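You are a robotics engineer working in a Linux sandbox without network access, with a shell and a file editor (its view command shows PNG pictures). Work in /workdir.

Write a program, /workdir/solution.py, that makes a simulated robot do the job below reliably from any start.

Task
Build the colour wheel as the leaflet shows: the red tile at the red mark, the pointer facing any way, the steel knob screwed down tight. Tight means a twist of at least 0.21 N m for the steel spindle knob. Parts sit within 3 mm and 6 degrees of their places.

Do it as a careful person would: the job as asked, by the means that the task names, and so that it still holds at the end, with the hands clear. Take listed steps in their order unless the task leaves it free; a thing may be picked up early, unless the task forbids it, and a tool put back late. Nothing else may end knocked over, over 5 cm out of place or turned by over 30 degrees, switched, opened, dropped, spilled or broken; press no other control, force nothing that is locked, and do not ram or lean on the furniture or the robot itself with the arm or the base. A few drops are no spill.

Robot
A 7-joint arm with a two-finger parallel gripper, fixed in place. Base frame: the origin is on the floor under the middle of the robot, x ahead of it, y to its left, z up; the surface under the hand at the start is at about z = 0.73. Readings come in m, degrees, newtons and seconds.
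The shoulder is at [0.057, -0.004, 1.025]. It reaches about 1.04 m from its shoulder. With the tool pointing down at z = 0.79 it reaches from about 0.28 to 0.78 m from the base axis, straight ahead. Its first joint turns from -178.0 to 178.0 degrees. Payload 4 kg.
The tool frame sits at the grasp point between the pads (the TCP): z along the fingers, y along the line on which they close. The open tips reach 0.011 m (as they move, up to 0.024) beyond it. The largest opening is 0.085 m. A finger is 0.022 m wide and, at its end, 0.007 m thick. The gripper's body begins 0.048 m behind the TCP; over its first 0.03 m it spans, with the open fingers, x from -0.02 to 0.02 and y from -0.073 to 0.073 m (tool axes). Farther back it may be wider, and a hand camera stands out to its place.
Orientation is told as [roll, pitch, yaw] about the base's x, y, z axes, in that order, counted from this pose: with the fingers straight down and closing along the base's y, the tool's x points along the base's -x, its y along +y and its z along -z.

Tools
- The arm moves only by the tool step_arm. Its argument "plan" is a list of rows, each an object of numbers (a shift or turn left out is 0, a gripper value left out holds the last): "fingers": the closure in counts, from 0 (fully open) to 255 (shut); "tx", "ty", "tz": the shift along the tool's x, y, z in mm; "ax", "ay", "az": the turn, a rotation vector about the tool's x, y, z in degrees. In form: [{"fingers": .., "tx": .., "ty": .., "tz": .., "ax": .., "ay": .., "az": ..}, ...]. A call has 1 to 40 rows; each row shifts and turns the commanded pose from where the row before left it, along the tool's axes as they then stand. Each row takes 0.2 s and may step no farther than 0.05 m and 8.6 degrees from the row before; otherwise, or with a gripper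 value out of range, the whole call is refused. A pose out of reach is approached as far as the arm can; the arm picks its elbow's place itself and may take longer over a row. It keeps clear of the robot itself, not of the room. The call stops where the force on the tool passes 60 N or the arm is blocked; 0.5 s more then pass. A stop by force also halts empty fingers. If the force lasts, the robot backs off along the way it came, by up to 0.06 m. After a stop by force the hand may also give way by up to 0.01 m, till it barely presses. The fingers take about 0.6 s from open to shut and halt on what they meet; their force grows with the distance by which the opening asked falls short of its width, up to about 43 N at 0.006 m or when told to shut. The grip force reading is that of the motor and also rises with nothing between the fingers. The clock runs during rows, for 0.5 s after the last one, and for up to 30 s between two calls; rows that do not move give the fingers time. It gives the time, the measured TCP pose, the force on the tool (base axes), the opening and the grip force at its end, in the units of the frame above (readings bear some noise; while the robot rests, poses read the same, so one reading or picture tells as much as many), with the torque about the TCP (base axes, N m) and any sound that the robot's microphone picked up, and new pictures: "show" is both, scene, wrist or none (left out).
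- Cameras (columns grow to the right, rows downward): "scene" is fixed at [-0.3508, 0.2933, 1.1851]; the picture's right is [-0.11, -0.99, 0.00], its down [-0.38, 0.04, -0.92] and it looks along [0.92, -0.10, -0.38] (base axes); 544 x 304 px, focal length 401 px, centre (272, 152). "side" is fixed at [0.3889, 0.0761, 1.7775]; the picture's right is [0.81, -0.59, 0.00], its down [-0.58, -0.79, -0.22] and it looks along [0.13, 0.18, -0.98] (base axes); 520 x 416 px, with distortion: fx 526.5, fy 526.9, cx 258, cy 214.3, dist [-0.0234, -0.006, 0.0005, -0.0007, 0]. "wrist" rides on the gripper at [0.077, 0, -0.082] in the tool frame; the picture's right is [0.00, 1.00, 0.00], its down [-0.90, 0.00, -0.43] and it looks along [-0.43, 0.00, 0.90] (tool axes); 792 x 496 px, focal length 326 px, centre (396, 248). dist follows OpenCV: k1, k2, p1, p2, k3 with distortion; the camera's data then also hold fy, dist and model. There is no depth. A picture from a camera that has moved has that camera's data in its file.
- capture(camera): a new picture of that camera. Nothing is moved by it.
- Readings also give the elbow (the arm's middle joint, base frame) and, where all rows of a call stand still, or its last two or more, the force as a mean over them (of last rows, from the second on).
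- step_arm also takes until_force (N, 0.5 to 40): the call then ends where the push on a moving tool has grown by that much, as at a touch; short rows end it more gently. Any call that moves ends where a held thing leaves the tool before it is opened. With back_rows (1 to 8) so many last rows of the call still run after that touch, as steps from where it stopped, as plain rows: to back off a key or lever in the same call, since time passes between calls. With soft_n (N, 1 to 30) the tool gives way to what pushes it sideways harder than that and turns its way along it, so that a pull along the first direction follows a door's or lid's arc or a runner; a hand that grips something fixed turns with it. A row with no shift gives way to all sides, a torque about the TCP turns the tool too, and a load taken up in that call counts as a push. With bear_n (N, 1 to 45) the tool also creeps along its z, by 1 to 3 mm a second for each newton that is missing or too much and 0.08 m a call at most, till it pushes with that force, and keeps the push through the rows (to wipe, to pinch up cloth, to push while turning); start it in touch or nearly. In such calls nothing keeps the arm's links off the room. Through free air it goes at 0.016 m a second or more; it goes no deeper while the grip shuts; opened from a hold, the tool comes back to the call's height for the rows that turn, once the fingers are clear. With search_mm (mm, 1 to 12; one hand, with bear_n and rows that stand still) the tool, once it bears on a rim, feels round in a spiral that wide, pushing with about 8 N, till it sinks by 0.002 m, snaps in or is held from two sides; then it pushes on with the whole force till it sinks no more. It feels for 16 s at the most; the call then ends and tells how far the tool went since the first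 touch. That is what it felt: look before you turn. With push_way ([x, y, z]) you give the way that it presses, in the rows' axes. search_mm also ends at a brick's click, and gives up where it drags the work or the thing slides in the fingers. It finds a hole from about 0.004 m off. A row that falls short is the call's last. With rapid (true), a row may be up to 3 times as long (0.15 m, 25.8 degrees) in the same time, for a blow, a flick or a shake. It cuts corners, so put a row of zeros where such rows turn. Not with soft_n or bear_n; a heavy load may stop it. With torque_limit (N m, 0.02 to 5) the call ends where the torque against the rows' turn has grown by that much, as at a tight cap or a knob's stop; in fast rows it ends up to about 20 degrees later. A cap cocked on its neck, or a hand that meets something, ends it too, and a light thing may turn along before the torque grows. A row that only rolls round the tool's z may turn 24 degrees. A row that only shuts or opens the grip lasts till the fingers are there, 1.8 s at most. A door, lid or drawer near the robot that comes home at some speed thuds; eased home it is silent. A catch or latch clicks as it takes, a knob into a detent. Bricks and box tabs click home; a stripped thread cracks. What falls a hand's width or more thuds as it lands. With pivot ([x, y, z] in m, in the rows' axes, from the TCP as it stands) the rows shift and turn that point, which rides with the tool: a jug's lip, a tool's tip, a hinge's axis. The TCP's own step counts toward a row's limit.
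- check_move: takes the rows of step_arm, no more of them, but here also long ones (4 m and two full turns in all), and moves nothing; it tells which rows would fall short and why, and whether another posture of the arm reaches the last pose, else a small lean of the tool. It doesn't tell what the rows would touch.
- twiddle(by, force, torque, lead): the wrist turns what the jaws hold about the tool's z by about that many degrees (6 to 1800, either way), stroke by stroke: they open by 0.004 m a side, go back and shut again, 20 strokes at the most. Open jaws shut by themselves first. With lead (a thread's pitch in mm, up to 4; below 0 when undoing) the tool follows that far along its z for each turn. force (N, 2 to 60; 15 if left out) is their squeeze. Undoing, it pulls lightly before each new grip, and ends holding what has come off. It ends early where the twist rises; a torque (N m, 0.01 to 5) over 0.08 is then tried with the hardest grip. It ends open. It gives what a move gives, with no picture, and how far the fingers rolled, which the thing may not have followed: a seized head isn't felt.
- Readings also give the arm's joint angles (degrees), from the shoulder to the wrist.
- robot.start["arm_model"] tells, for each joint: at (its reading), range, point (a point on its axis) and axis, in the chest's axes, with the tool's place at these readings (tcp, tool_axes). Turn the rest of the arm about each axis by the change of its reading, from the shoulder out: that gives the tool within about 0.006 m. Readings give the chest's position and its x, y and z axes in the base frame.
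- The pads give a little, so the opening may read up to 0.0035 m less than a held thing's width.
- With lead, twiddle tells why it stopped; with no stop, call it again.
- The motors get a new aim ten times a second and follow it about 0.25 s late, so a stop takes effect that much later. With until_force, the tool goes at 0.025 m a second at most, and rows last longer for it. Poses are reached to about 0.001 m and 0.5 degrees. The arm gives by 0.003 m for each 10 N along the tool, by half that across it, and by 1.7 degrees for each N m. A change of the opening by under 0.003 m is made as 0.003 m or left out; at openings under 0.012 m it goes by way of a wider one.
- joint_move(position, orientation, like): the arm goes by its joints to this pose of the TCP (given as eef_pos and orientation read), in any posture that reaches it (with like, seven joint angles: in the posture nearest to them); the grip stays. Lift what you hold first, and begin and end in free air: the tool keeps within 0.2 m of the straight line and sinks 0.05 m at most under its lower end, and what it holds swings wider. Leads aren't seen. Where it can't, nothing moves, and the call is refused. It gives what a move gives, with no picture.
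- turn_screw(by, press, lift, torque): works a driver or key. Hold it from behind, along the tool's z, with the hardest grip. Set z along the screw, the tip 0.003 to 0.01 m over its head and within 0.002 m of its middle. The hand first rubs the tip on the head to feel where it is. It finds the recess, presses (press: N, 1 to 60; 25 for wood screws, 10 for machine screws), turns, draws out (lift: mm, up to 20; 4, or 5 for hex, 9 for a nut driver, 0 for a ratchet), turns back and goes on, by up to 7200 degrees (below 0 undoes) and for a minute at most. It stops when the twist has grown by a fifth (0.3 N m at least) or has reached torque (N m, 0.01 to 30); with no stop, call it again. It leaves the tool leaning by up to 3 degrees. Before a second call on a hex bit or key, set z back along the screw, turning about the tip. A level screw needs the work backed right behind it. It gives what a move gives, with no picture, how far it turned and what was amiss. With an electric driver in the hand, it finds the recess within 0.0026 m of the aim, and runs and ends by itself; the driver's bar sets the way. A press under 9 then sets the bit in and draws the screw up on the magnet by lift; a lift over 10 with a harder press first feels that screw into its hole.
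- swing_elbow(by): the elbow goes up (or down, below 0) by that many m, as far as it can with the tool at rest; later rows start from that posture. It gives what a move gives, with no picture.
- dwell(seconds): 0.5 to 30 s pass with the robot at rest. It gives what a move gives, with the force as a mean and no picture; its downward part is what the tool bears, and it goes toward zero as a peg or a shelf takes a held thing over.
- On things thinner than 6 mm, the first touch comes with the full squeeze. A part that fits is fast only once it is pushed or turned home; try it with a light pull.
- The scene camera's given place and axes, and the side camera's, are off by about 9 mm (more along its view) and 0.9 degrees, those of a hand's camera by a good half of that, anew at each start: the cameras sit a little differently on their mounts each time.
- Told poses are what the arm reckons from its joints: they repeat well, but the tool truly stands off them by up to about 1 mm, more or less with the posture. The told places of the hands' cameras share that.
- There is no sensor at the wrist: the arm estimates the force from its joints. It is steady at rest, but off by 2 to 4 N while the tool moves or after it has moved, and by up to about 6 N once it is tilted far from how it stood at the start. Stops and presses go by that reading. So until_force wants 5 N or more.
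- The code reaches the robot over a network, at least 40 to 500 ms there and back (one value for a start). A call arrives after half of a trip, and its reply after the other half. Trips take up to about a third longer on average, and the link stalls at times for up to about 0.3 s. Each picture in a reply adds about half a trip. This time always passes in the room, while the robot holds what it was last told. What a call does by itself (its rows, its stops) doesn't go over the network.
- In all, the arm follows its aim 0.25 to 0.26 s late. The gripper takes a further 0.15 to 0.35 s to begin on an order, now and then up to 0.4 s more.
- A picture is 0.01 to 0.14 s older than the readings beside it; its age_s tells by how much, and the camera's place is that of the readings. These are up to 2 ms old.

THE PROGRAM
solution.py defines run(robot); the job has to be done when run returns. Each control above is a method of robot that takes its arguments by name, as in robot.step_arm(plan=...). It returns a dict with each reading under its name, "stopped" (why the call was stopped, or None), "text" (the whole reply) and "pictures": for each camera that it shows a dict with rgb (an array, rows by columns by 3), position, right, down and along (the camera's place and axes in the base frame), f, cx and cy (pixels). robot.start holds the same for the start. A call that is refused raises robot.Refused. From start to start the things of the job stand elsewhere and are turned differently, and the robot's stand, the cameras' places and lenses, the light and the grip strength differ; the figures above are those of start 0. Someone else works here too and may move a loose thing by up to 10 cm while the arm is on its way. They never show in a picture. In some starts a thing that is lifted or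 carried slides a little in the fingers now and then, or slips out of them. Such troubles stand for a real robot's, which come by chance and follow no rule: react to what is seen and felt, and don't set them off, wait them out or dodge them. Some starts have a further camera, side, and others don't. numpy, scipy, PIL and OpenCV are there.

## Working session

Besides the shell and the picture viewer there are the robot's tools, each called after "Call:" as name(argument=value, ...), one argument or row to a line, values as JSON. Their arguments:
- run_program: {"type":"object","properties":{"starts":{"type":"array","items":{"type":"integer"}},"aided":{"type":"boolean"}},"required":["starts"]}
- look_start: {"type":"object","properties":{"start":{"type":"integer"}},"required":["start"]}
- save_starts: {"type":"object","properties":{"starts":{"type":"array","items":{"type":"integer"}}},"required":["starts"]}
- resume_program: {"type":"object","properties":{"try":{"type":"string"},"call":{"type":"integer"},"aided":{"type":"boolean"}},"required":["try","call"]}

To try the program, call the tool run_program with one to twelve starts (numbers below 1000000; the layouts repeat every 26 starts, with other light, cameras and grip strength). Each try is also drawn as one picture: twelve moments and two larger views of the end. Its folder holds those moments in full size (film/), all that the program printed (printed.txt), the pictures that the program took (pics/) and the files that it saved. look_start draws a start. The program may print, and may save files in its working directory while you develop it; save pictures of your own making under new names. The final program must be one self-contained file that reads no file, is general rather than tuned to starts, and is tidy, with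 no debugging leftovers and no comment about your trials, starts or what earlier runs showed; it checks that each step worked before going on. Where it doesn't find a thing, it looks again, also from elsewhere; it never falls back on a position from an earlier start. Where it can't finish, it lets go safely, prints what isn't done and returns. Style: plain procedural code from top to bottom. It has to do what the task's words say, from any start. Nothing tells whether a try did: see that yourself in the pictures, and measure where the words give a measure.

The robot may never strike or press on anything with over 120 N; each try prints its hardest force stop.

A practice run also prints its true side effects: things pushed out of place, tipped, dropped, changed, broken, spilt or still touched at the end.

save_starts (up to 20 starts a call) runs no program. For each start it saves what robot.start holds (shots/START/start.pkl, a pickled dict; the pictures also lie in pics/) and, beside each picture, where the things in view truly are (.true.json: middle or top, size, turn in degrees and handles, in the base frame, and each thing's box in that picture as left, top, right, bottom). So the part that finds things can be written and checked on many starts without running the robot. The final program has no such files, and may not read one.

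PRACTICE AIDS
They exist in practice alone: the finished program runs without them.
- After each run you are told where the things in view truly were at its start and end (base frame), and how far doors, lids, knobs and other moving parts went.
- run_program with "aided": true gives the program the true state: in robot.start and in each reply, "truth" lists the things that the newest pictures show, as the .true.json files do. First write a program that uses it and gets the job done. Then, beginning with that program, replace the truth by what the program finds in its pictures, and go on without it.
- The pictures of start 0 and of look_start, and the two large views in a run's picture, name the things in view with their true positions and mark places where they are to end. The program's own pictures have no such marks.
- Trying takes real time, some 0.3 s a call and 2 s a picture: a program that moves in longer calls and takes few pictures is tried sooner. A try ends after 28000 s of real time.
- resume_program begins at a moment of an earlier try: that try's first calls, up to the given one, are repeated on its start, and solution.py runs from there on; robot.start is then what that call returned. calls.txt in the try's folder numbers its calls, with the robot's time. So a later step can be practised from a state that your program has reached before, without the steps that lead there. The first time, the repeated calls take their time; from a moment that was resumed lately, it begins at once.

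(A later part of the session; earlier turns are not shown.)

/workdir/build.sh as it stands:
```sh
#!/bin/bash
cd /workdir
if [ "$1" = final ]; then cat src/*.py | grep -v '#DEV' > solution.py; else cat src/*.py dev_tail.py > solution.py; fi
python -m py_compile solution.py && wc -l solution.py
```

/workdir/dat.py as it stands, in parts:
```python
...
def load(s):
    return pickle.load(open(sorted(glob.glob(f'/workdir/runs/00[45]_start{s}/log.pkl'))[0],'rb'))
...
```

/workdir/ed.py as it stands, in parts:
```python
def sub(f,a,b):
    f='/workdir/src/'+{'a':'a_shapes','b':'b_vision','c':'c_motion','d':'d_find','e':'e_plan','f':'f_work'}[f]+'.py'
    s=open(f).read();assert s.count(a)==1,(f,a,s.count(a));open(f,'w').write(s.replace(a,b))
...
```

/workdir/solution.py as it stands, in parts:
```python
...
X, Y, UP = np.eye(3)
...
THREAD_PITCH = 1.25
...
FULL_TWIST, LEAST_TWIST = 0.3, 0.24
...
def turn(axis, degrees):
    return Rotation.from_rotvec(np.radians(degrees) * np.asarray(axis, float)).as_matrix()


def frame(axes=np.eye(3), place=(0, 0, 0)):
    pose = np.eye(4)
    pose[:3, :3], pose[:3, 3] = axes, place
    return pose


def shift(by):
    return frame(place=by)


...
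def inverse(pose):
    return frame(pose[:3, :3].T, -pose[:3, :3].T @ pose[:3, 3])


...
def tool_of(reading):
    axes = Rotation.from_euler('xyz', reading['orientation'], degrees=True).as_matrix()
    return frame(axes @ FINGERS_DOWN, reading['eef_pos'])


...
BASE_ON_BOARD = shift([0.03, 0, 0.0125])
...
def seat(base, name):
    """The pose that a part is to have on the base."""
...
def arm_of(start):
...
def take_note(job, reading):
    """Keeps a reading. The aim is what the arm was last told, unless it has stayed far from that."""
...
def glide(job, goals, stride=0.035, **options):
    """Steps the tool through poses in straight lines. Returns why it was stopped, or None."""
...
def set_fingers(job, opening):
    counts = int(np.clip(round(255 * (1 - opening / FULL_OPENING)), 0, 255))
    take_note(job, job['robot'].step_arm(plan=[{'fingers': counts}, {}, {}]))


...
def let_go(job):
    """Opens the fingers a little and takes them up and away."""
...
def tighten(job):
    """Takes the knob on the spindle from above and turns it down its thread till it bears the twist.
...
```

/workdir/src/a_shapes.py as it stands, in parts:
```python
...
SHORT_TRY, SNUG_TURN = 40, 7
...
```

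```bash
cd /workdir && sed -n 1,75p final_v3.py
```

```text
"""Builds the colour wheel: eight tiles, three tone discs, spacer, pointer and knob.

Everything is found with the hand camera. Poses are 4 x 4 matrices in the base frame,
lengths are in metres and angles in degrees. `job` holds what is known so far.
"""
import cv2
import numpy as np
from scipy.optimize import linear_sum_assignment
from scipy.spatial.transform import Rotation

X, Y, UP = np.eye(3)
FINGERS_DOWN = np.diag([-1.0, 1.0, -1.0])

# The leaflet's order. Seen from above, the tiles follow clockwise from the red mark.
TILES = ['red', 'orange', 'yellow', 'green', 'teal', 'blue', 'purple', 'pink']
STACK = ['black', 'grey', 'white', 'spacer', 'pointer', 'knob']

# Red, green and blue of each surface in even light, where the board's tan is the reference.
COLOURS = {
    'red': (0.87, 0.26, 0.22), 'orange': (0.96, 0.55, 0.23), 'yellow': (0.98, 0.9, 0.33),
    'green': (0.35, 0.69, 0.25), 'teal': (0.17, 0.64, 0.6), 'blue': (0.24, 0.35, 0.72),
    'purple': (0.46, 0.28, 0.62), 'pink': (0.95, 0.46, 0.7), 'black': (0.3, 0.3, 0.29),
    'grey': (0.57, 0.57, 0.55), 'white': (0.99, 1.0, 0.95), 'spacer': (0.44, 0.33, 0.08),
    'pointer': (0.59, 0.43, 0.31), 'knob': (0.69, 0.68, 0.65),
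    'table': (0.43, 0.54, 0.61), 'board': (0.645, 0.58, 0.422)}
# How much the light on a surface varies (as a logarithm), and how much glare it tends to show.
SHEEN = dict.fromkeys(COLOURS, (0.3, 0.06)) | {
    'spacer': (1.2, 0.02), 'knob': (0.7, 0.03), 'table': (0.25, 0.03), 'board': (0.22, 0.015)}

TABLE_HEIGHT = 0.73
SPINDLE_LENGTH = 0.0785
PEG_LENGTH = 0.015
FULL_OPENING = 0.0853
ARM_SPAN = 0.726
STAND_OFF = 0.045
THREAD_PITCH = 1.25
THREAD_TRAVEL = 0.0076
FULL_TWIST, LEAST_TWIST = 0.3, 0.24
SHORT_TRY, SNUG_TURN = 40, 7


# ---------------------------------------------------------------- poses

def turn(axis, degrees):
    return Rotation.from_rotvec(np.radians(degrees) * np.asarray(axis, float)).as_matrix()


def frame(axes=np.eye(3), place=(0, 0, 0)):
    pose = np.eye(4)
    pose[:3, :3], pose[:3, 3] = axes, place
    return pose


def shift(by):
    return frame(place=by)


def about(point, axis, degrees):
    axes = turn(axis, degrees)
    return frame(axes, point - axes @ point)


def inverse(pose):
    return frame(pose[:3, :3].T, -pose[:3, :3].T @ pose[:3, 3])


def moved(pose, points):
    return points @ pose[:3, :3].T + pose[:3, 3]


def nudged(pose, step):
    return frame(Rotation.from_rotvec(step[3:]).as_matrix() @ pose[:3, :3], pose[:3, 3] + step[:3])


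def pose_gap(a, b):
```

```bash
cd /workdir && sed -n 1290,1480p final_v3.py; cat runs/024*/printed.txt
```

```text
                   - 8 * (fitted is not kept) - np.linalg.norm(pose_gap(kept, fitted) * costs))
        job['hold'] = inverse(own['tool']) @ best
    return view


def let_go(job):
    """Opens the fingers a little and takes them up and away."""
    name, job['held'] = job['held'], None
    if name:
        job['parts'][name] = job['tool'] @ job['hold']
        set_fingers(job, job['held_width'] + 0.006)
    glide(job, [shift(UP * 0.035) @ job['aim']], stride=0.012)


def park(job):
    """Sets the held part down flat on a free spot of the board, or else where it came from."""
    name, balls = job['held'], obstacles(job)
    _, pose, drop = plan_rest(job, balls, name, job['hold'], job['held_width'], free_spot(job, balls, name))
    if pose is None:
        pose = job['parts'][name]
    travel(job, shift(UP * 0.03) @ pose @ inverse(job['hold']))
    check_hold(job)
    if job['held']:
        corners = moved(job['tool'] @ job['hold'], SHAPES[name]['corners'])
        gap = (corners[:, 2] - floor_under(job, corners)).min()
        glide(job, [shift(UP * (drop + 0.0005 - gap)) @ job['aim']], stride=0.002, until_force=6)
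    let_go(job)


def entry_height(job, name):
    """How far above its first seat a part meets the spindle, or the tiles beside it."""
    if name in TILES:
        return TILE['height']
    tip = job['base'][2, 3] + BASE['height'] / 2 + SPINDLE_LENGTH
    return tip - first_seat(job['base'], name)[2, 3] + SHAPES[name]['height'] / 2


def feel_for_hole(job):
    """Bears down lightly and feels round until the part sinks onto its pegs or the spindle."""
    down = (-job['tool'][2, :3]).tolist()
    reading = job['robot'].step_arm(plan=[{}] * 3, bear_n=6, search_mm=4, push_way=down)
    job['aim'] = tool_of(reading)
    take_note(job, reading)


def put_on(job, name):
    """Lowers the held part onto its pegs or the spindle and lets go. Tells whether it went on."""
    entry, target, misses = entry_height(job, name), first_seat(job['base'], name), 0
    for _ in range(5):
        planned = job['hold']
        cost, pose, drop = plan_release(job, obstacles(job), name, planned, job['held_width'], target)
        if misses == 2 or cost > 15 or not travel(job, shift(UP * (entry + 0.014)) @ pose @ inverse(planned)):
            return False
        view = check_hold(job)
        if not job['held']:
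            return False
        if distance(planned, job['hold']) > 0.003 or angle(planned[:3, 2], job['hold'][:3, 2]) > 3:
            continue
        base = fit([view], BASE, job['base'], [5, 4, 3, 2, 2], [0.0005] * 3 + [1e-4] * 3)
        tool = base @ inverse(job['base']) @ pose @ inverse(job['hold'])
        settle(job, shift(UP * (entry + 0.003)) @ tool)
        started = max(drop, entry - 0.008)
        stopped = glide(job, [shift(UP * started) @ tool], stride=0.001, until_force=6)
        if stopped and job['held'] and job['tool'][2, 3] - tool[2, 3] > started + 0.002:
            feel_for_hole(job)
        elif job['held'] and name != 'knob':
            stopped = glide(job, [shift(UP * drop) @ tool], stride=0.003, until_force=8)
        short = job['tool'][2, 3] - tool[2, 3]
        if not job['held']:
            return False
        if short < started + 0.002:
            let_go(job)
            job['parts'][name] = pose
            return True
        misses += 1
        glide(job, [shift(UP * (entry + 0.014 - short)) @ job['aim']], stride=0.01)
    return False


def tighten(job):
    """Takes the knob on the spindle from above and turns it down its thread till it bears the twist.

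    The knob is tight once a short try meets the twist. Past the thread's end the tries stay short and
    come to ask for the least that will do, so that slipping fingers don't drag the base along.
    Since the arm only estimates the twist, a tight knob is given a few degrees more.
    """
    seated = seat(job['base'], 'knob')
    left = 360 * 1000 * (job['parts']['knob'] - seated)[2, 3] / THREAD_PITCH
    place = seated[:3, 3] + UP * (tip_reach(0.029) - 0.001)
    axes = turn(UP, bearing(job['arm'], place) - 180) @ FINGERS_DOWN
    set_fingers(job, 0.041)
    if not travel(job, frame(axes, place + UP * 0.035)):
        return
    settle(job, frame(axes, place + UP * 0.022))
    for _ in range(9):
        if glide(job, [frame(axes, place)], stride=0.003, until_force=8):
            break
        reading = job['robot'].twiddle(by=int(np.clip(left + 20, SHORT_TRY, 900)), force=15, lead=THREAD_PITCH,
                                       torque=FULL_TWIST if left > -SHORT_TRY else LEAST_TWIST)
        job['aim'], axes = tool_of(reading), turn(UP, reading['orientation'][2]) @ FINGERS_DOWN
        stopped, rolled = take_note(job, reading) or '', abs(reading['fingers rolled'])
        job['tight'], left = 'twist' in stopped and rolled <= SHORT_TRY, left - rolled
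        if job['tight'] or 'shut' in stopped:
            break
    if job['tight']:
        set_fingers(job, 0)
        glide(job, [job['aim'] @ frame(turn(UP, degrees + 1)) for degrees in range(SNUG_TURN)])
        set_fingers(job, 0.041)
    job['parts']['knob'] = seated
    let_go(job)


def on_thread(job):
    """Whether the knob sits on the spindle, the right way up."""
    local = inverse(seat(job['base'], 'knob')) @ job['parts']['knob']
    return np.linalg.norm(local[:2, 3]) < 0.003 and abs(local[2, 3]) < THREAD_TRAVEL + 0.005 and local[2, 2] > 0.9


def in_place(job, name):
    pose, target = job['parts'][name], seat(job['base'], name)
    turned = angle(pose[:3, 1], target[:3, 1]) if name in TILES else 0
    return distance(pose, target) < 0.0025 and tilt(pose) < 5 and turned < 5 and (name != 'knob' or job['tight'])


def install(job, name):
    """Brings one part to its place, looking again after every try. Tells whether it is there."""
    carried = False
    for _ in range(12):
        views = locate(job, name)
        if views is None:
            return False
        if carried and not on_seat(job, name):
            follow_base(job, views)
        if in_place(job, name):
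            job['done'].append(name)
            return True
        if name == 'knob' and on_thread(job):
            tighten(job)
            continue
        carried = pick(job, name)
        if not (carried and put_on(job, name)) and job['held']:
            park(job)
    return False


def install_all(job, names):
    return all(name in job['done'] or install(job, name) for name in names)


def check_tiles(job):
    """Looks over the wheel, and takes tiles that don't show on their seats off the list of what is done."""
    views = look(job, job['base'][:3, 3], [(-70, 0.28, 10), (-290, 0.28, 10)])
    for name in TILES:
        pose = fit(views, TILE, seat(job['base'], name), [4, 3, 2], [0.001] * 3 + [0.01] * 3)
        if name in job['done'] and likeness(views, name, pose) < 0.25:
            job['done'].remove(name)
            job['parts'][name] = pose


def build(job):
    """Does the steps in the leaflet's order, up to the first that fails."""
    if not explore(job):
        print('The base of the colour wheel was not found.')
        return
    for stage in (TILES, TILES + STACK):
        if not install_all(job, stage):
            return
        check_tiles(job)
    install_all(job, TILES)


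def run(robot):
    start, nowhere = robot.start, shift([10, 0, TABLE_HEIGHT + BOARD['height'] / 2])
    job = dict(robot=robot, arm=arm_of(start), reading=start, tool=tool_of(start), aim=tool_of(start),
               mounting=CAMERA, gain=np.full(3, 255.0), board=nowhere, base=nowhere, clutter=np.empty((0, 3)),
               parts={}, tints={}, done=[], failed=[], held=None, tight=False)
    try:
        build(job)
    except robot.Refused as refusal:
        print('The robot refused a move:', refusal)
        if job['held']:
            park(job)
    glide(job, [shift(UP * 0.04) @ job['aim']])
    left = [name for name in TILES + STACK if name not in job['done']]
    print('Not done: ' + ', '.join(left) + '.' if left else 'The colour wheel is built and the knob is tight.')
  by 227 0.3 ->  227.0 3 ([0.622, 0.227, 0.825], -115.0)
  by 40 0.3 ->  40.0 1 ([0.622, 0.227, 0.825], -155.0)
  by 40 0.24 ->  40.0 1 ([0.622, 0.227, 0.825], 165.0)
  by 40 0.24 ->  40.0 1 ([0.622, 0.227, 0.824], 125.0)
  by 40 0.24 ->  40.0 1 ([0.622, 0.227, 0.824], 85.0)
  by 40 0.24 ->  40.0 1 ([0.622, 0.227, 0.824], 45.0)
  by 40 0.24 ->  40.0 2 ([0.622, 0.227, 0.824], 5.0)
  by 40 0.24 ->  40.0 1 ([0.622, 0.227, 0.824], -34.0)
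  by 40 0.24 ->  40.0 1 ([0.622, 0.227, 0.824], -74.0)
end False ([0.622, 0.227, 0.824], -74.0)
undone None -200.0 ([0.622, 0.227, 0.824], 121.0)
  by 227 0.3 ->  227.0 3 ([0.622, 0.227, 0.824], -78.0)
  by 40 0.3 ->  40.0 1 ([0.622, 0.227, 0.824], -78.0)
  by 40 0.24 -> the twist at t 2.0 2 ([0.622, 0.227, 0.824], -79.0)
end True ([0.622, 0.227, 0.824], -79.0)
undone None -200.0 ([0.622, 0.227, 0.824], 112.0)
  by 227 0.3 ->  227.0 5 ([0.622, 0.227, 0.824], -80.0)
  by 40 0.3 ->  40.0 1 ([0.622, 0.227, 0.824], -80.0)
  by 40 0.24 -> the twist at t 11.0 2 ([0.622, 0.227, 0.824], -81.0)
end True ([0.622, 0.227, 0.824], -81.0)
undone None -200.0 ([0.622, 0.227, 0.824], 107.0)
  by 227 0.3 ->  227.0 4 ([0.622, 0.227, 0.824], -80.0)
  by 40 0.3 ->  40.0 1 ([0.622, 0.227, 0.824], -80.0)
  by 40 0.24 -> the twist at t 12.0 2 ([0.622, 0.227, 0.824], -81.0)
end True ([0.622, 0.227, 0.824], -81.0)
```

```bash
cd /workdir && cat ed.py && grep -n "def glide" -A32 final_v3.py && grep -n "def set_fingers" -A14 final_v3.py && grep -n "def take_note" -A22 final_v3.py && python - <<'E'
import json,glob
f=sorted(glob.glob('shots/0/pics/*.true.json'))[0]
d=json.load(open(f))
print([ (x['name']) for x in (d if isinstance(d,list) else d.get('things',d))])
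E
```

```text
def sub(f,a,b):
    f='/workdir/src/'+{'a':'a_shapes','b':'b_vision','c':'c_motion','d':'d_find','e':'e_plan','f':'f_work'}[f]+'.py'
    s=open(f).read();assert s.count(a)==1,(f,a,s.count(a));open(f,'w').write(s.replace(a,b))
def fn(f,name,new):
    """replace a whole top-level function"""
    import re
    f='/workdir/src/'+{'a':'a_shapes','b':'b_vision','c':'c_motion','d':'d_find','e':'e_plan','f':'f_work'}[f]+'.py'
    s=open(f).read();m=re.search(r'^def '+name+r'\(.*?(?=^def |^# ---|^[A-Z_]+ = |\Z)',s,re.S|re.M);assert m,name
    open(f,'w').write(s[:m.start()]+(new.strip('\n')+'\n\n\n' if new else '')+s[m.end():])
703:def glide(job, goals, stride=0.035, **options):
704-    """Steps the tool through poses in straight lines. Returns why it was stopped, or None."""
705-    poses = [job['aim']]
706-    for goal in goals:
707-        first, gap = poses[-1], pose_gap(poses[-1], goal)
708-        count = 1 + int(max(np.linalg.norm(gap[:3]) / stride, np.linalg.norm(gap[3:]) / np.radians(8)))
709-        poses += [nudged(first, gap * (k + 1) / count) for k in range(count)]
710-    for start in range(0, len(poses) - 1, 40):
711-        stretch = poses[start:start + 41]
712-        steps = [pose_gap(np.eye(4), inverse(a) @ b) for a, b in zip(stretch, stretch[1:])]
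713-        plan = [dict(zip(('tx', 'ty', 'tz', 'ax', 'ay', 'az'), np.r_[1000 * step[:3], np.degrees(step[3:])].tolist()))
714-                for step in steps]
715-        reading = job['robot'].step_arm(plan=plan, **options)
716-        job['aim'] = stretch[-1]
717-        if reading['stopped']:
718-            way = [nudged(a, pose_gap(a, b) * k / 8) for a, b in zip(stretch, stretch[1:]) for k in range(9)]
719-            job['aim'] = min(way, key=lambda pose: distance(pose, tool_of(reading)))
720-        if take_note(job, reading) or distance(job['tool'], stretch[-1]) > 0.01:
721-            return reading['stopped'] or 'out of reach'
722-    return None
723-
724-
725-def settle(job, goal):
726-    """Goes to a pose and makes up for what the arm stays short of it."""
727-    glide(job, [goal], stride=0.004)
728-    for _ in range(2):
729-        if np.linalg.norm(pose_gap(job['tool'], goal)[:2]) < 0.0004:
730-            break
731-        job['aim'] = frame(job['aim'][:3, :3], job['tool'][:3, 3])
732-        glide(job, [goal] * 2)
733-
734-
735-def set_fingers(job, opening):
735:def set_fingers(job, opening):
736-    counts = int(np.clip(round(255 * (1 - opening / FULL_OPENING)), 0, 255))
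737-    take_note(job, job['robot'].step_arm(plan=[{'fingers': counts}, {}, {}]))
738-
739-
740-def picture(job):
741-    take_note(job, job['robot'].step_arm(plan=[{}], show='wrist'))
742-    return view_of(job['reading'], job['mounting'])
743-
744-
745-def jump(job, goal):
746-    """Goes to a pose by the joints, which also puts the elbow up. Tells whether it got there."""
747-    robot, joints = job['robot'], posture(job['arm'], goal)
748-    if joints is None:
749-        return False
688:def take_note(job, reading):
689-    """Keeps a reading. The aim is what the arm was last told, unless it has stayed far from that."""
690-    job['reading'], job['tool'] = reading, tool_of(reading)
691-    gap = pose_gap(job['aim'], job['tool'])
692-    if np.linalg.norm(gap[3:]) > 0.025:
693-        job['aim'] = job['tool']
694-    elif np.linalg.norm(gap[:3]) > 0.004:
695-        job['aim'] = shift(gap[:3]) @ job['aim']
696-    if job['held'] and (reading['width'] < job['held_width'] / 2 or 'left the tool' in reading['text']):
697-        print('The', job['held'], 'part has slipped out of the fingers.')
698-        job['parts'][job['held']] = job['tool'] @ job['hold']
699-        job['held'] = None
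700-    return reading['stopped']
701-
702-
703-def glide(job, goals, stride=0.035, **options):
704-    """Steps the tool through poses in straight lines. Returns why it was stopped, or None."""
705-    poses = [job['aim']]
706-    for goal in goals:
707-        first, gap = poses[-1], pose_gap(poses[-1], goal)
708-        count = 1 + int(max(np.linalg.norm(gap[:3]) / stride, np.linalg.norm(gap[3:]) / np.radians(8)))
709-        poses += [nudged(first, gap * (k + 1) / count) for k in range(count)]
710-    for start in range(0, len(poses) - 1, 40):
['red wheel tile', 'orange wheel tile', 'yellow wheel tile', 'green wheel tile', 'teal wheel tile', 'blue wheel tile', 'purple wheel tile', 'pink wheel tile', 'black tone disc', 'grey tone disc', 'white tone disc', 'brass spacer', 'wooden pointer', 'steel spindle knob', 'colour wheel board', 'colour wheel base']
```

```bash
cd /workdir && cp -r src src_v6 && PYTHONPATH=/workdir python - <<'E'
from ed import *
sub('f',"""        reading = job['robot'].twiddle(by=int(np.clip(left + 20, SHORT_TRY, 900)), force=15, lead=THREAD_PITCH,
                                       torque=FULL_TWIST if left > -SHORT_TRY else LEAST_TWIST)
""","""        by, force = (int(min(left + SHORT_TRY, 900)), 15) if left > 0 else (SHORT_TRY, 60)
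        torque = FULL_TWIST if left > -3 * SHORT_TRY else LEAST_TWIST
        reading = job['robot'].twiddle(by=by, force=force, torque=torque, lead=THREAD_PITCH)
""")
E
./build.sh final && cp solution.py final_v4.py && cat final_v4.py - > probe3.py <<'E'


class Spy:
    def __init__(s, r): s.r = r; s.start = r.start; s.Refused = r.Refused
    def __getattr__(s, name):
        def call(**k):
            r = getattr(s.r, name)(**k)
            if name == 'twiddle':
                print('  by', k['by'], k['force'], k['torque'], '->', (r['stopped'] or '')[:14], r['fingers rolled'], r['strokes'], state(r))
            return r
        return call


def state(r):
    t = {x['name']: x for x in r.get('truth') or []}
    k, b = t.get('steel spindle knob', {}), t.get('colour wheel base', {})
    return k.get('centre'), k.get('yaw'), b.get('centre'), b.get('yaw')


def run(robot):
    start = robot.start
    base = frame(turn(UP, 45), np.r_[start['eef_pos'][:2], 0.7468])
    job = dict(robot=Spy(robot), arm=arm_of(start), reading=start, tool=tool_of(start), aim=tool_of(start), held=None,
               base=base, board=base @ inverse(BASE_ON_BOARD), clutter=np.empty((0, 3)), done=[], tight=False, parts={})
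    place = job['tool'][:3, 3].copy()
    let_go(job)
    for k in range(5):
        job['parts']['knob'] = shift(UP * (0.002 if k == 0 else 0.00065)) @ seat(base, 'knob')
        job['tight'] = False
        if k < 3:
            tighten(job)
            print('end', job['tight'], state(robot.step_arm(plan=[{}], show='wrist')))
            glide(job, [frame(job['aim'][:3, :3], place)], stride=0.003)
        else:
            glide(job, [frame(job['aim'][:3, :3], place)], stride=0.003)
            r = job['robot'].twiddle(by=200, force=15, torque=0.15, lead=1.25)
            job['aim'] = tool_of(r); take_note(job, r)
        set_fingers(job, 0)
        for n in range(8):
            glide(job, [job['aim'] @ frame(turn(UP, degrees + 1)) for degrees in range(5)])
            print('   snug', 5 * n + 5, state(job['reading']), job['reading']['width'], job['reading']['wrist_torque'][2], job['reading']['ft_force'])
        set_fingers(job, 0.041)
        if k < 4:
            r = robot.twiddle(by=-200, force=60, lead=-1.25)
            job['aim'] = tool_of(r); take_note(job, r); set_fingers(job, 0.041); let_go(job)
            print('undone', r['stopped'], r['fingers rolled'], state(robot.step_arm(plan=[{}], show='wrist')))
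    let_go(job)
E
cp probe3.py solution.py; python -m py_compile solution.py
```

```text
1475 solution.py
```

Call:
resume_program(
  try="022_start3004",
  call=491,
  aided=true,
)

```text
start 3004: the program ran to its end; ended at 2214 s after 135 calls; force stops 0; side effects: none; picture: runs/025_start3004/film.png
truly, at the start (base frame, m): red wheel tile middle [0.494, 0.469, 0.747], turned 8.0 degrees; orange wheel tile middle [0.79, 0.153, 0.747], turned 62.0 degrees; yellow wheel tile middle [0.488, 0.318, 0.747], turned 47.0 degrees; green wheel tile middle [0.694, -0.103, 0.747], turned 23.0 degrees; teal wheel tile middle [0.911, 0.13, 0.747], turned 124.0 degrees; blue wheel tile middle [0.3, 0.311, 0.747], turned -11.0 degrees; purple wheel tile middle [0.783, 0.002, 0.747], turned -34.0 degrees; pink wheel tile middle [0.565, 0.425, 0.747], turned -135.0 degrees; black tone disc middle [0.421, 0.36, 0.745], turned 126.0 degrees; grey tone disc middle [0.744, 0.088, 0.745], turned 134.0 degrees; white tone disc middle [0.421, 0.202, 0.745], turned -98.0 degrees; brass spacer middle [0.578, -0.04, 0.738], turned 132.0 degrees; wooden pointer middle [0.51, 0.115, 0.75], turned -45.0 degrees; steel spindle knob middle [0.59, 0.032, 0.747], turned -45.0 degrees; colour wheel board middle [0.601, 0.205, 0.738], turned -45.0 degrees; colour wheel base middle [0.622, 0.227, 0.786], turned -45.0 degrees
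truly, at the end (base frame, m): red wheel tile middle [0.67, 0.275, 0.763], turned -45.0 degrees; orange wheel tile middle [0.69, 0.227, 0.763], turned -91.0 degrees; yellow wheel tile middle [0.67, 0.178, 0.763], turned -135.0 degrees; green wheel tile middle [0.621, 0.158, 0.763], turned 179.0 degrees; teal wheel tile middle [0.574, 0.179, 0.763], turned 135.0 degrees; blue wheel tile middle [0.554, 0.227, 0.763], turned 89.0 degrees; purple wheel tile middle [0.574, 0.275, 0.763], turned 44.0 degrees; pink wheel tile middle [0.623, 0.294, 0.763], turned -1.0 degrees; black tone disc middle [0.622, 0.227, 0.761], turned -56.0 degrees; grey tone disc middle [0.622, 0.226, 0.773], turned -61.0 degrees; white tone disc middle [0.622, 0.226, 0.785], turned 77.0 degrees; brass spacer middle [0.623, 0.227, 0.799], turned -27.0 degrees; wooden pointer middle [0.622, 0.227, 0.811], turned 13.0 degrees; steel spindle knob middle [0.622, 0.227, 0.824], turned -87.0 degrees; colour wheel base middle [0.622, 0.227, 0.786], turned -45.0 degrees; colour wheel board middle [0.601, 0.205, 0.738], turned -45.0 degrees
95 0.2 [-0.4, 0.3, 0.0]
   snug 20 ([0.622, 0.227, 0.824], -87.0, [0.622, 0.227, 0.786], -45.0) 0.0293 0.14 [-0.8, -0.2, 0.1]
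   snug 25 ([0.622, 0.227, 0.824], -87.0, [0.622, 0.227, 0.786], -45.0) 0.0293 0.35 [0.3, -0.8, 0.4]
   snug 30 ([0.622, 0.227, 0.824], -88.0, [0.622, 0.227, 0.786], -45.0) 0.0295 0.39 [0.1, -0.3, 0.9]
   snug 35 ([0.622, 0.227, 0.824], -88.0, [0.622, 0.227, 0.786], -45.0) 0.03 0.26 [-0.2, 1.2, 0.9]
   snug 40 ([0.622, 0.227, 0.824], -88.0, [0.622, 0.227, 0.786], -45.0) 0.03 0.23 [-0.6, 0.4, 1.2]
undone None -200.0 ([0.622, 0.227, 0.824], -86.0, [0.622, 0.227, 0.786], -45.0)
  by 200 15 0.15 -> the twist at t 1.0 2 ([0.622, 0.227, 0.824], -86.0, [0.622, 0.227, 0.786], -45.0)
   snug 5 ([0.622, 0.227, 0.824], -86.0, [0.622, 0.227, 0.786], -45.0) 0.0295 0.32 [-0.7, 0.5, 0.0]
   snug 10 ([0.622, 0.227, 0.824], -87.0, [0.622, 0.227, 0.786], -45.0) 0.03 0.29 [-0.4, 0.2, 1.0]
   snug 15 ([0.622, 0.227, 0.824], -87.0, [0.622, 0.227, 0.786], -45.0) 0.03 0.13 [-0.3, 0.0, 1.2]
   snug 20 ([0.622, 0.227, 0.824], -87.0, [0.622, 0.227, 0.786], -45.0) 0.03 0.08 [-0.2, -0.1, 1.5]
   snug 25 ([0.622, 0.227, 0.824], -87.0, [0.622, 0.227, 0.786], -45.0) 0.0295 0.06 [-1.2, 0.1, 2.1]
   snug 30 ([0.622, 0.227, 0.824], -87.0, [0.622, 0.227, 0.786], -45.0) 0.0288 0.19 [-0.9, -0.4, 1.7]
   snug 35 ([0.622, 0.227, 0.824], -87.0, [0.622, 0.227, 0.786], -45.0) 0.0295 0.43 [-1.2, -0.2, 1.5]
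   snug 40 ([0.622, 0.227, 0.824], -87.0, [0.622, 0.227, 0.786], -45.0) 0.03 0.34 [-1.5, 0.5, 0.8]
undone None -200.0 ([0.622, 0.227, 0.824], -86.0, [0.622, 0.227, 0.786], -45.0)
  by 200 15 0.15 -> the twist at t 2.0 2 ([0.622, 0.227, 0.824], -86.0, [0.622, 0.227, 0.786], -45.0)
   snug 5 ([0.622, 0.227, 0.824], -86.0, [0.622, 0.227, 0.786], -45.0) 0.0295 0.39 [-2.2, -0.4, -0.1]
   snug 10 ([0.622, 0.227, 0.824], -86.0, [0.622, 0.227, 0.786], -45.0) 0.03 0.32 [-1.2, -0.6, -0.5]
   snug 15 ([0.622, 0.227, 0.824], -87.0, [0.622, 0.227, 0.786], -45.0) 0.03 0.18 [-3.3, 1.4, -1.5]
   snug 20 ([0.622, 0.227, 0.824], -87.0, [0.622, 0.227, 0.786], -45.0) 0.03 0.17 [-2.4, 1.8, -0.9]
   snug 25 ([0.622, 0.227, 0.824], -87.0, [0.622, 0.227, 0.786], -45.0) 0.0295 0.02 [0.2, 2.0, -1.0]
   snug 30 ([0.622, 0.227, 0.824], -87.0, [0.622, 0.227, 0.786], -45.0) 0.0288 0.23 [0.6, -1.3, -0.3]
   snug 35 ([0.622, 0.227, 0.824], -87.0, [0.622, 0.227, 0.786], -45.0) 0.0295 0.3 [0.8, -1.5, -0.5]
   snug 40 ([0.622, 0.227, 0.824], -87.0, [0.622, 0.227, 0.786], -45.0) 0.0295 0.28 [0.5, 0.4, -0.9]
```

```bash
cd /workdir && cp final_v2.py solution.py && cat runs/025*/printed.txt
```

```text
  by 616 15 0.3 -> the twist at t 553.0 7 ([0.622, 0.227, 0.824], -80.0, [0.622, 0.227, 0.786], -45.0)
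  by 63 15 0.3 ->  63.0 2 ([0.622, 0.227, 0.824], -81.0, [0.622, 0.227, 0.786], -45.0)
  by 40 60 0.3 ->  40.0 1 ([0.622, 0.227, 0.824], -81.0, [0.622, 0.227, 0.786], -45.0)
  by 40 60 0.3 ->  40.0 2 ([0.622, 0.227, 0.824], -82.0, [0.622, 0.227, 0.786], -45.0)
  by 40 60 0.3 ->  40.0 1 ([0.622, 0.227, 0.824], -82.0, [0.622, 0.227, 0.786], -45.0)
  by 40 60 0.24 -> the twist at t 12.0 2 ([0.622, 0.227, 0.824], -82.0, [0.622, 0.227, 0.786], -45.0)
end True ([0.622, 0.227, 0.824], -83.0, [0.622, 0.227, 0.786], -45.0)
   snug 5 ([0.622, 0.227, 0.824], -83.0, [0.622, 0.227, 0.786], -45.0) 0.03 0.25 [-0.8, -0.5, 1.0]
   snug 10 ([0.622, 0.227, 0.824], -83.0, [0.622, 0.227, 0.786], -45.0) 0.03 0.25 [0.4, -0.7, 0.2]
   snug 15 ([0.622, 0.227, 0.824], -83.0, [0.622, 0.227, 0.786], -45.0) 0.0295 0.06 [1.2, -2.1, -1.0]
   snug 20 ([0.622, 0.227, 0.824], -83.0, [0.622, 0.227, 0.786], -45.0) 0.0293 0.06 [0.0, -0.6, 0.0]
   snug 25 ([0.622, 0.227, 0.824], -83.0, [0.622, 0.227, 0.786], -45.0) 0.0293 0.32 [-0.3, 0.2, -0.3]
   snug 30 ([0.622, 0.227, 0.824], -84.0, [0.622, 0.227, 0.786], -45.0) 0.0295 0.28 [-1.5, -2.2, 0.3]
   snug 35 ([0.622, 0.227, 0.824], -84.0, [0.622, 0.227, 0.786], -45.0) 0.03 0.25 [0.8, -2.7, -0.1]
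   snug 40 ([0.622, 0.227, 0.824], -84.0, [0.622, 0.227, 0.786], -45.0) 0.03 0.17 [0.6, -1.6, 1.7]
undone None -200.0 ([0.622, 0.227, 0.824], -83.0, [0.622, 0.227, 0.786], -45.0)
  by 227 15 0.3 ->  227.0 6 ([0.622, 0.227, 0.824], -84.0, [0.622, 0.227, 0.786], -45.0)
  by 40 60 0.3 ->  40.0 1 ([0.622, 0.227, 0.824], -84.0, [0.622, 0.227, 0.786], -45.0)
  by 40 60 0.3 ->  40.0 1 ([0.622, 0.227, 0.824], -85.0, [0.622, 0.227, 0.786], -45.0)
  by 40 60 0.3 ->  40.0 1 ([0.622, 0.227, 0.824], -85.0, [0.622, 0.227, 0.786], -45.0)
  by 40 60 0.24 -> the twist at t 2.0 2 ([0.622, 0.227, 0.824], -85.0, [0.622, 0.227, 0.786], -45.0)
end True ([0.622, 0.227, 0.824], -85.0, [0.622, 0.227, 0.786], -45.0)
   snug 5 ([0.622, 0.227, 0.824], -86.0, [0.622, 0.227, 0.786], -45.0) 0.03 0.35 [-1.8, 1.1, -0.1]
   snug 10 ([0.622, 0.227, 0.824], -86.0, [0.622, 0.227, 0.786], -45.0) 0.03 0.35 [-1.4, 0.8, 0.5]
   snug 15 ([0.622, 0.227, 0.824], -86.0, [0.622, 0.227, 0.786], -45.0) 0.0295 0.24 [-1.3, 1.3, 0.6]
   snug 20 ([0.622, 0.227, 0.824], -86.0, [0.622, 0.227, 0.786], -45.0) 0.0293 0.22 [-0.6, 0.2, 0.6]
   snug 25 ([0.622, 0.227, 0.824], -86.0, [0.622, 0.227, 0.786], -45.0) 0.0293 0.38 [-0.1, -0.2, -0.1]
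   snug 30 ([0.622, 0.227, 0.824], -86.0, [0.622, 0.227, 0.786], -45.0) 0.0295 0.3 [0.5, 0.5, 0.4]
   snug 35 ([0.622, 0.227, 0.824], -86.0, [0.622, 0.227, 0.786], -45.0) 0.03 0.09 [-1.0, 0.6, 1.2]
   snug 40 ([0.622, 0.227, 0.824], -87.0, [0.622, 0.227, 0.786], -45.0) 0.03 0.12 [-1.1, 0.6, 1.5]
undone None -200.0 ([0.622, 0.227, 0.824], -85.0, [0.622, 0.227, 0.786], -45.0)
  by 227 15 0.3 ->  227.0 3 ([0.622, 0.227, 0.824], -85.0, [0.622, 0.227, 0.786], -45.0)
  by 40 60 0.3 ->  40.0 2 ([0.622, 0.227, 0.824], -86.0, [0.622, 0.227, 0.786], -45.0)
  by 40 60 0.3 ->  40.0 1 ([0.622, 0.227, 0.824], -86.0, [0.622, 0.227, 0.786], -45.0)
  by 40 60 0.3 ->  40.0 1 ([0.622, 0.227, 0.824], -86.0, [0.622, 0.227, 0.786], -45.0)
  by 40 60 0.24 -> the twist at t 22.0 2 ([0.622, 0.227, 0.824], -86.0, [0.622, 0.227, 0.786], -45.0)
end True ([0.622, 0.227, 0.824], -87.0, [0.622, 0.227, 0.786], -45.0)
   snug 5 ([0.622, 0.227, 0.824], -87.0, [0.622, 0.227, 0.786], -45.0) 0.03 0.31 [-0.9, 0.7, 0.3]
   snug 10 ([0.622, 0.227, 0.824], -87.0, [0.622, 0.227, 0.786], -45.0) 0.03 0.26 [-0.8, 0.8, 0.3]
   snug 15 ([0.622, 0.227, 0.824], -87.0, [0.622, 0.227, 0.786], -45.0) 0.0295 0.2 [-0.4, 0.3, 0.0]
   snug 20 ([0.622, 0.227, 0.824], -87.0, [0.622, 0.227, 0.786], -45.0) 0.0293 0.14 [-0.8, -0.2, 0.1]
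   snug 25 ([0.622, 0.227, 0.824], -87.0, [0.622, 0.227, 0.786], -45.0) 0.0293 0.35 [0.3, -0.8, 0.4]
   snug 30 ([0.622, 0.227, 0.824], -88.0, [0.622, 0.227, 0.786], -45.0) 0.0295 0.39 [0.1, -0.3, 0.9]
   snug 35 ([0.622, 0.227, 0.824], -88.0, [0.622, 0.227, 0.786], -45.0) 0.03 0.26 [-0.2, 1.2, 0.9]
   snug 40 ([0.622, 0.227, 0.824], -88.0, [0.622, 0.227, 0.786], -45.0) 0.03 0.23 [-0.6, 0.4, 1.2]
undone None -200.0 ([0.622, 0.227, 0.824], -86.0, [0.622, 0.227, 0.786], -45.0)
  by 200 15 0.15 -> the twist at t 1.0 2 ([0.622, 0.227, 0.824], -86.0, [0.622, 0.227, 0.786], -45.0)
   snug 5 ([0.622, 0.227, 0.824], -86.0, [0.622, 0.227, 0.786], -45.0) 0.0295 0.32 [-0.7, 0.5, 0.0]
   snug 10 ([0.622, 0.227, 0.824], -87.0, [0.622, 0.227, 0.786], -45.0) 0.03 0.29 [-0.4, 0.2, 1.0]
   snug 15 ([0.622, 0.227, 0.824], -87.0, [0.622, 0.227, 0.786], -45.0) 0.03 0.13 [-0.3, 0.0, 1.2]
   snug 20 ([0.622, 0.227, 0.824], -87.0, [0.622, 0.227, 0.786], -45.0) 0.03 0.08 [-0.2, -0.1, 1.5]
   snug 25 ([0.622, 0.227, 0.824], -87.0, [0.622, 0.227, 0.786], -45.0) 0.0295 0.06 [-1.2, 0.1, 2.1]
   snug 30 ([0.622, 0.227, 0.824], -87.0, [0.622, 0.227, 0.786], -45.0) 0.0288 0.19 [-0.9, -0.4, 1.7]
   snug 35 ([0.622, 0.227, 0.824], -87.0, [0.622, 0.227, 0.786], -45.0) 0.0295 0.43 [-1.2, -0.2, 1.5]
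   snug 40 ([0.622, 0.227, 0.824], -87.0, [0.622, 0.227, 0.786], -45.0) 0.03 0.34 [-1.5, 0.5, 0.8]
undone None -200.0 ([0.622, 0.227, 0.824], -86.0, [0.622, 0.227, 0.786], -45.0)
  by 200 15 0.15 -> the twist at t 2.0 2 ([0.622, 0.227, 0.824], -86.0, [0.622, 0.227, 0.786], -45.0)
   snug 5 ([0.622, 0.227, 0.824], -86.0, [0.622, 0.227, 0.786], -45.0) 0.0295 0.39 [-2.2, -0.4, -0.1]
   snug 10 ([0.622, 0.227, 0.824], -86.0, [0.622, 0.227, 0.786], -45.0) 0.03 0.32 [-1.2, -0.6, -0.5]
   snug 15 ([0.622, 0.227, 0.824], -87.0, [0.622, 0.227, 0.786], -45.0) 0.03 0.18 [-3.3, 1.4, -1.5]
   snug 20 ([0.622, 0.227, 0.824], -87.0, [0.622, 0.227, 0.786], -45.0) 0.03 0.17 [-2.4, 1.8, -0.9]
   snug 25 ([0.622, 0.227, 0.824], -87.0, [0.622, 0.227, 0.786], -45.0) 0.0295 0.02 [0.2, 2.0, -1.0]
   snug 30 ([0.622, 0.227, 0.824], -87.0, [0.622, 0.227, 0.786], -45.0) 0.0288 0.23 [0.6, -1.3, -0.3]
   snug 35 ([0.622, 0.227, 0.824], -87.0, [0.622, 0.227, 0.786], -45.0) 0.0295 0.3 [0.8, -1.5, -0.5]
   snug 40 ([0.622, 0.227, 0.824], -87.0, [0.622, 0.227, 0.786], -45.0) 0.0295 0.28 [0.5, 0.4, -0.9]
```

```bash
cd /workdir && PYTHONPATH=/workdir python - <<'E'
from ed import *
sub('f',"""    The knob is tight once a short try meets the twist. Past the thread's end the tries stay short and
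    come to ask for the least that will do, so that slipping fingers don't drag the base along.
    Since the arm only estimates the twist, a tight knob is given a few degrees more.
""","""    The knob is tight once a short try meets the twist. Past the thread's end the tries are short, with
    the hardest grip, and come to ask for the least that will do, so that slipping fingers don't go on.
    Since the arm only estimates the twist, a tight knob is given a few degrees more.
""")
E
./build.sh final && python lint.py && cp solution.py final_v4.py && grep -n "def tighten" -A36 solution.py; awk 'length>120' solution.py | wc -l
```

```text
1475 solution.py
unused top ['run']
dups set()
jump unused {None}
triple blanks 0 single before def 0
1369:def tighten(job):
1370-    """Takes the knob on the spindle from above and turns it down its thread till it bears the twist.
1371-
1372-    The knob is tight once a short try meets the twist. Past the thread's end the tries are short, with
1373-    the hardest grip, and come to ask for the least that will do, so that slipping fingers don't go on.
1374-    Since the arm only estimates the twist, a tight knob is given a few degrees more.
1375-    """
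1376-    seated = seat(job['base'], 'knob')
1377-    left = 360 * 1000 * (job['parts']['knob'] - seated)[2, 3] / THREAD_PITCH
1378-    place = seated[:3, 3] + UP * (tip_reach(0.029) - 0.001)
1379-    axes = turn(UP, bearing(job['arm'], place) - 180) @ FINGERS_DOWN
1380-    set_fingers(job, 0.041)
1381-    if not travel(job, frame(axes, place + UP * 0.035)):
1382-        return
1383-    settle(job, frame(axes, place + UP * 0.022))
1384-    for _ in range(9):
1385-        if glide(job, [frame(axes, place)], stride=0.003, until_force=8):
1386-            break
1387-        by, force = (int(min(left + SHORT_TRY, 900)), 15) if left > 0 else (SHORT_TRY, 60)
1388-        torque = FULL_TWIST if left > -3 * SHORT_TRY else LEAST_TWIST
1389-        reading = job['robot'].twiddle(by=by, force=force, torque=torque, lead=THREAD_PITCH)
1390-        job['aim'], axes = tool_of(reading), turn(UP, reading['orientation'][2]) @ FINGERS_DOWN
1391-        stopped, rolled = take_note(job, reading) or '', abs(reading['fingers rolled'])
1392-        job['tight'], left = 'twist' in stopped and rolled <= SHORT_TRY, left - rolled
1393-        if job['tight'] or 'shut' in stopped:
1394-            break
1395-    if job['tight']:
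1396-        set_fingers(job, 0)
1397-        glide(job, [job['aim'] @ frame(turn(UP, degrees + 1)) for degrees in range(SNUG_TURN)])
1398-        set_fingers(job, 0.041)
1399-    job['parts']['knob'] = seated
1400-    let_go(job)
1401-
1402-
1403-def on_thread(job):
1404-    """Whether the knob sits on the spindle, the right way up."""
1405-    local = inverse(seat(job['base'], 'knob')) @ job['parts']['knob']
0
```

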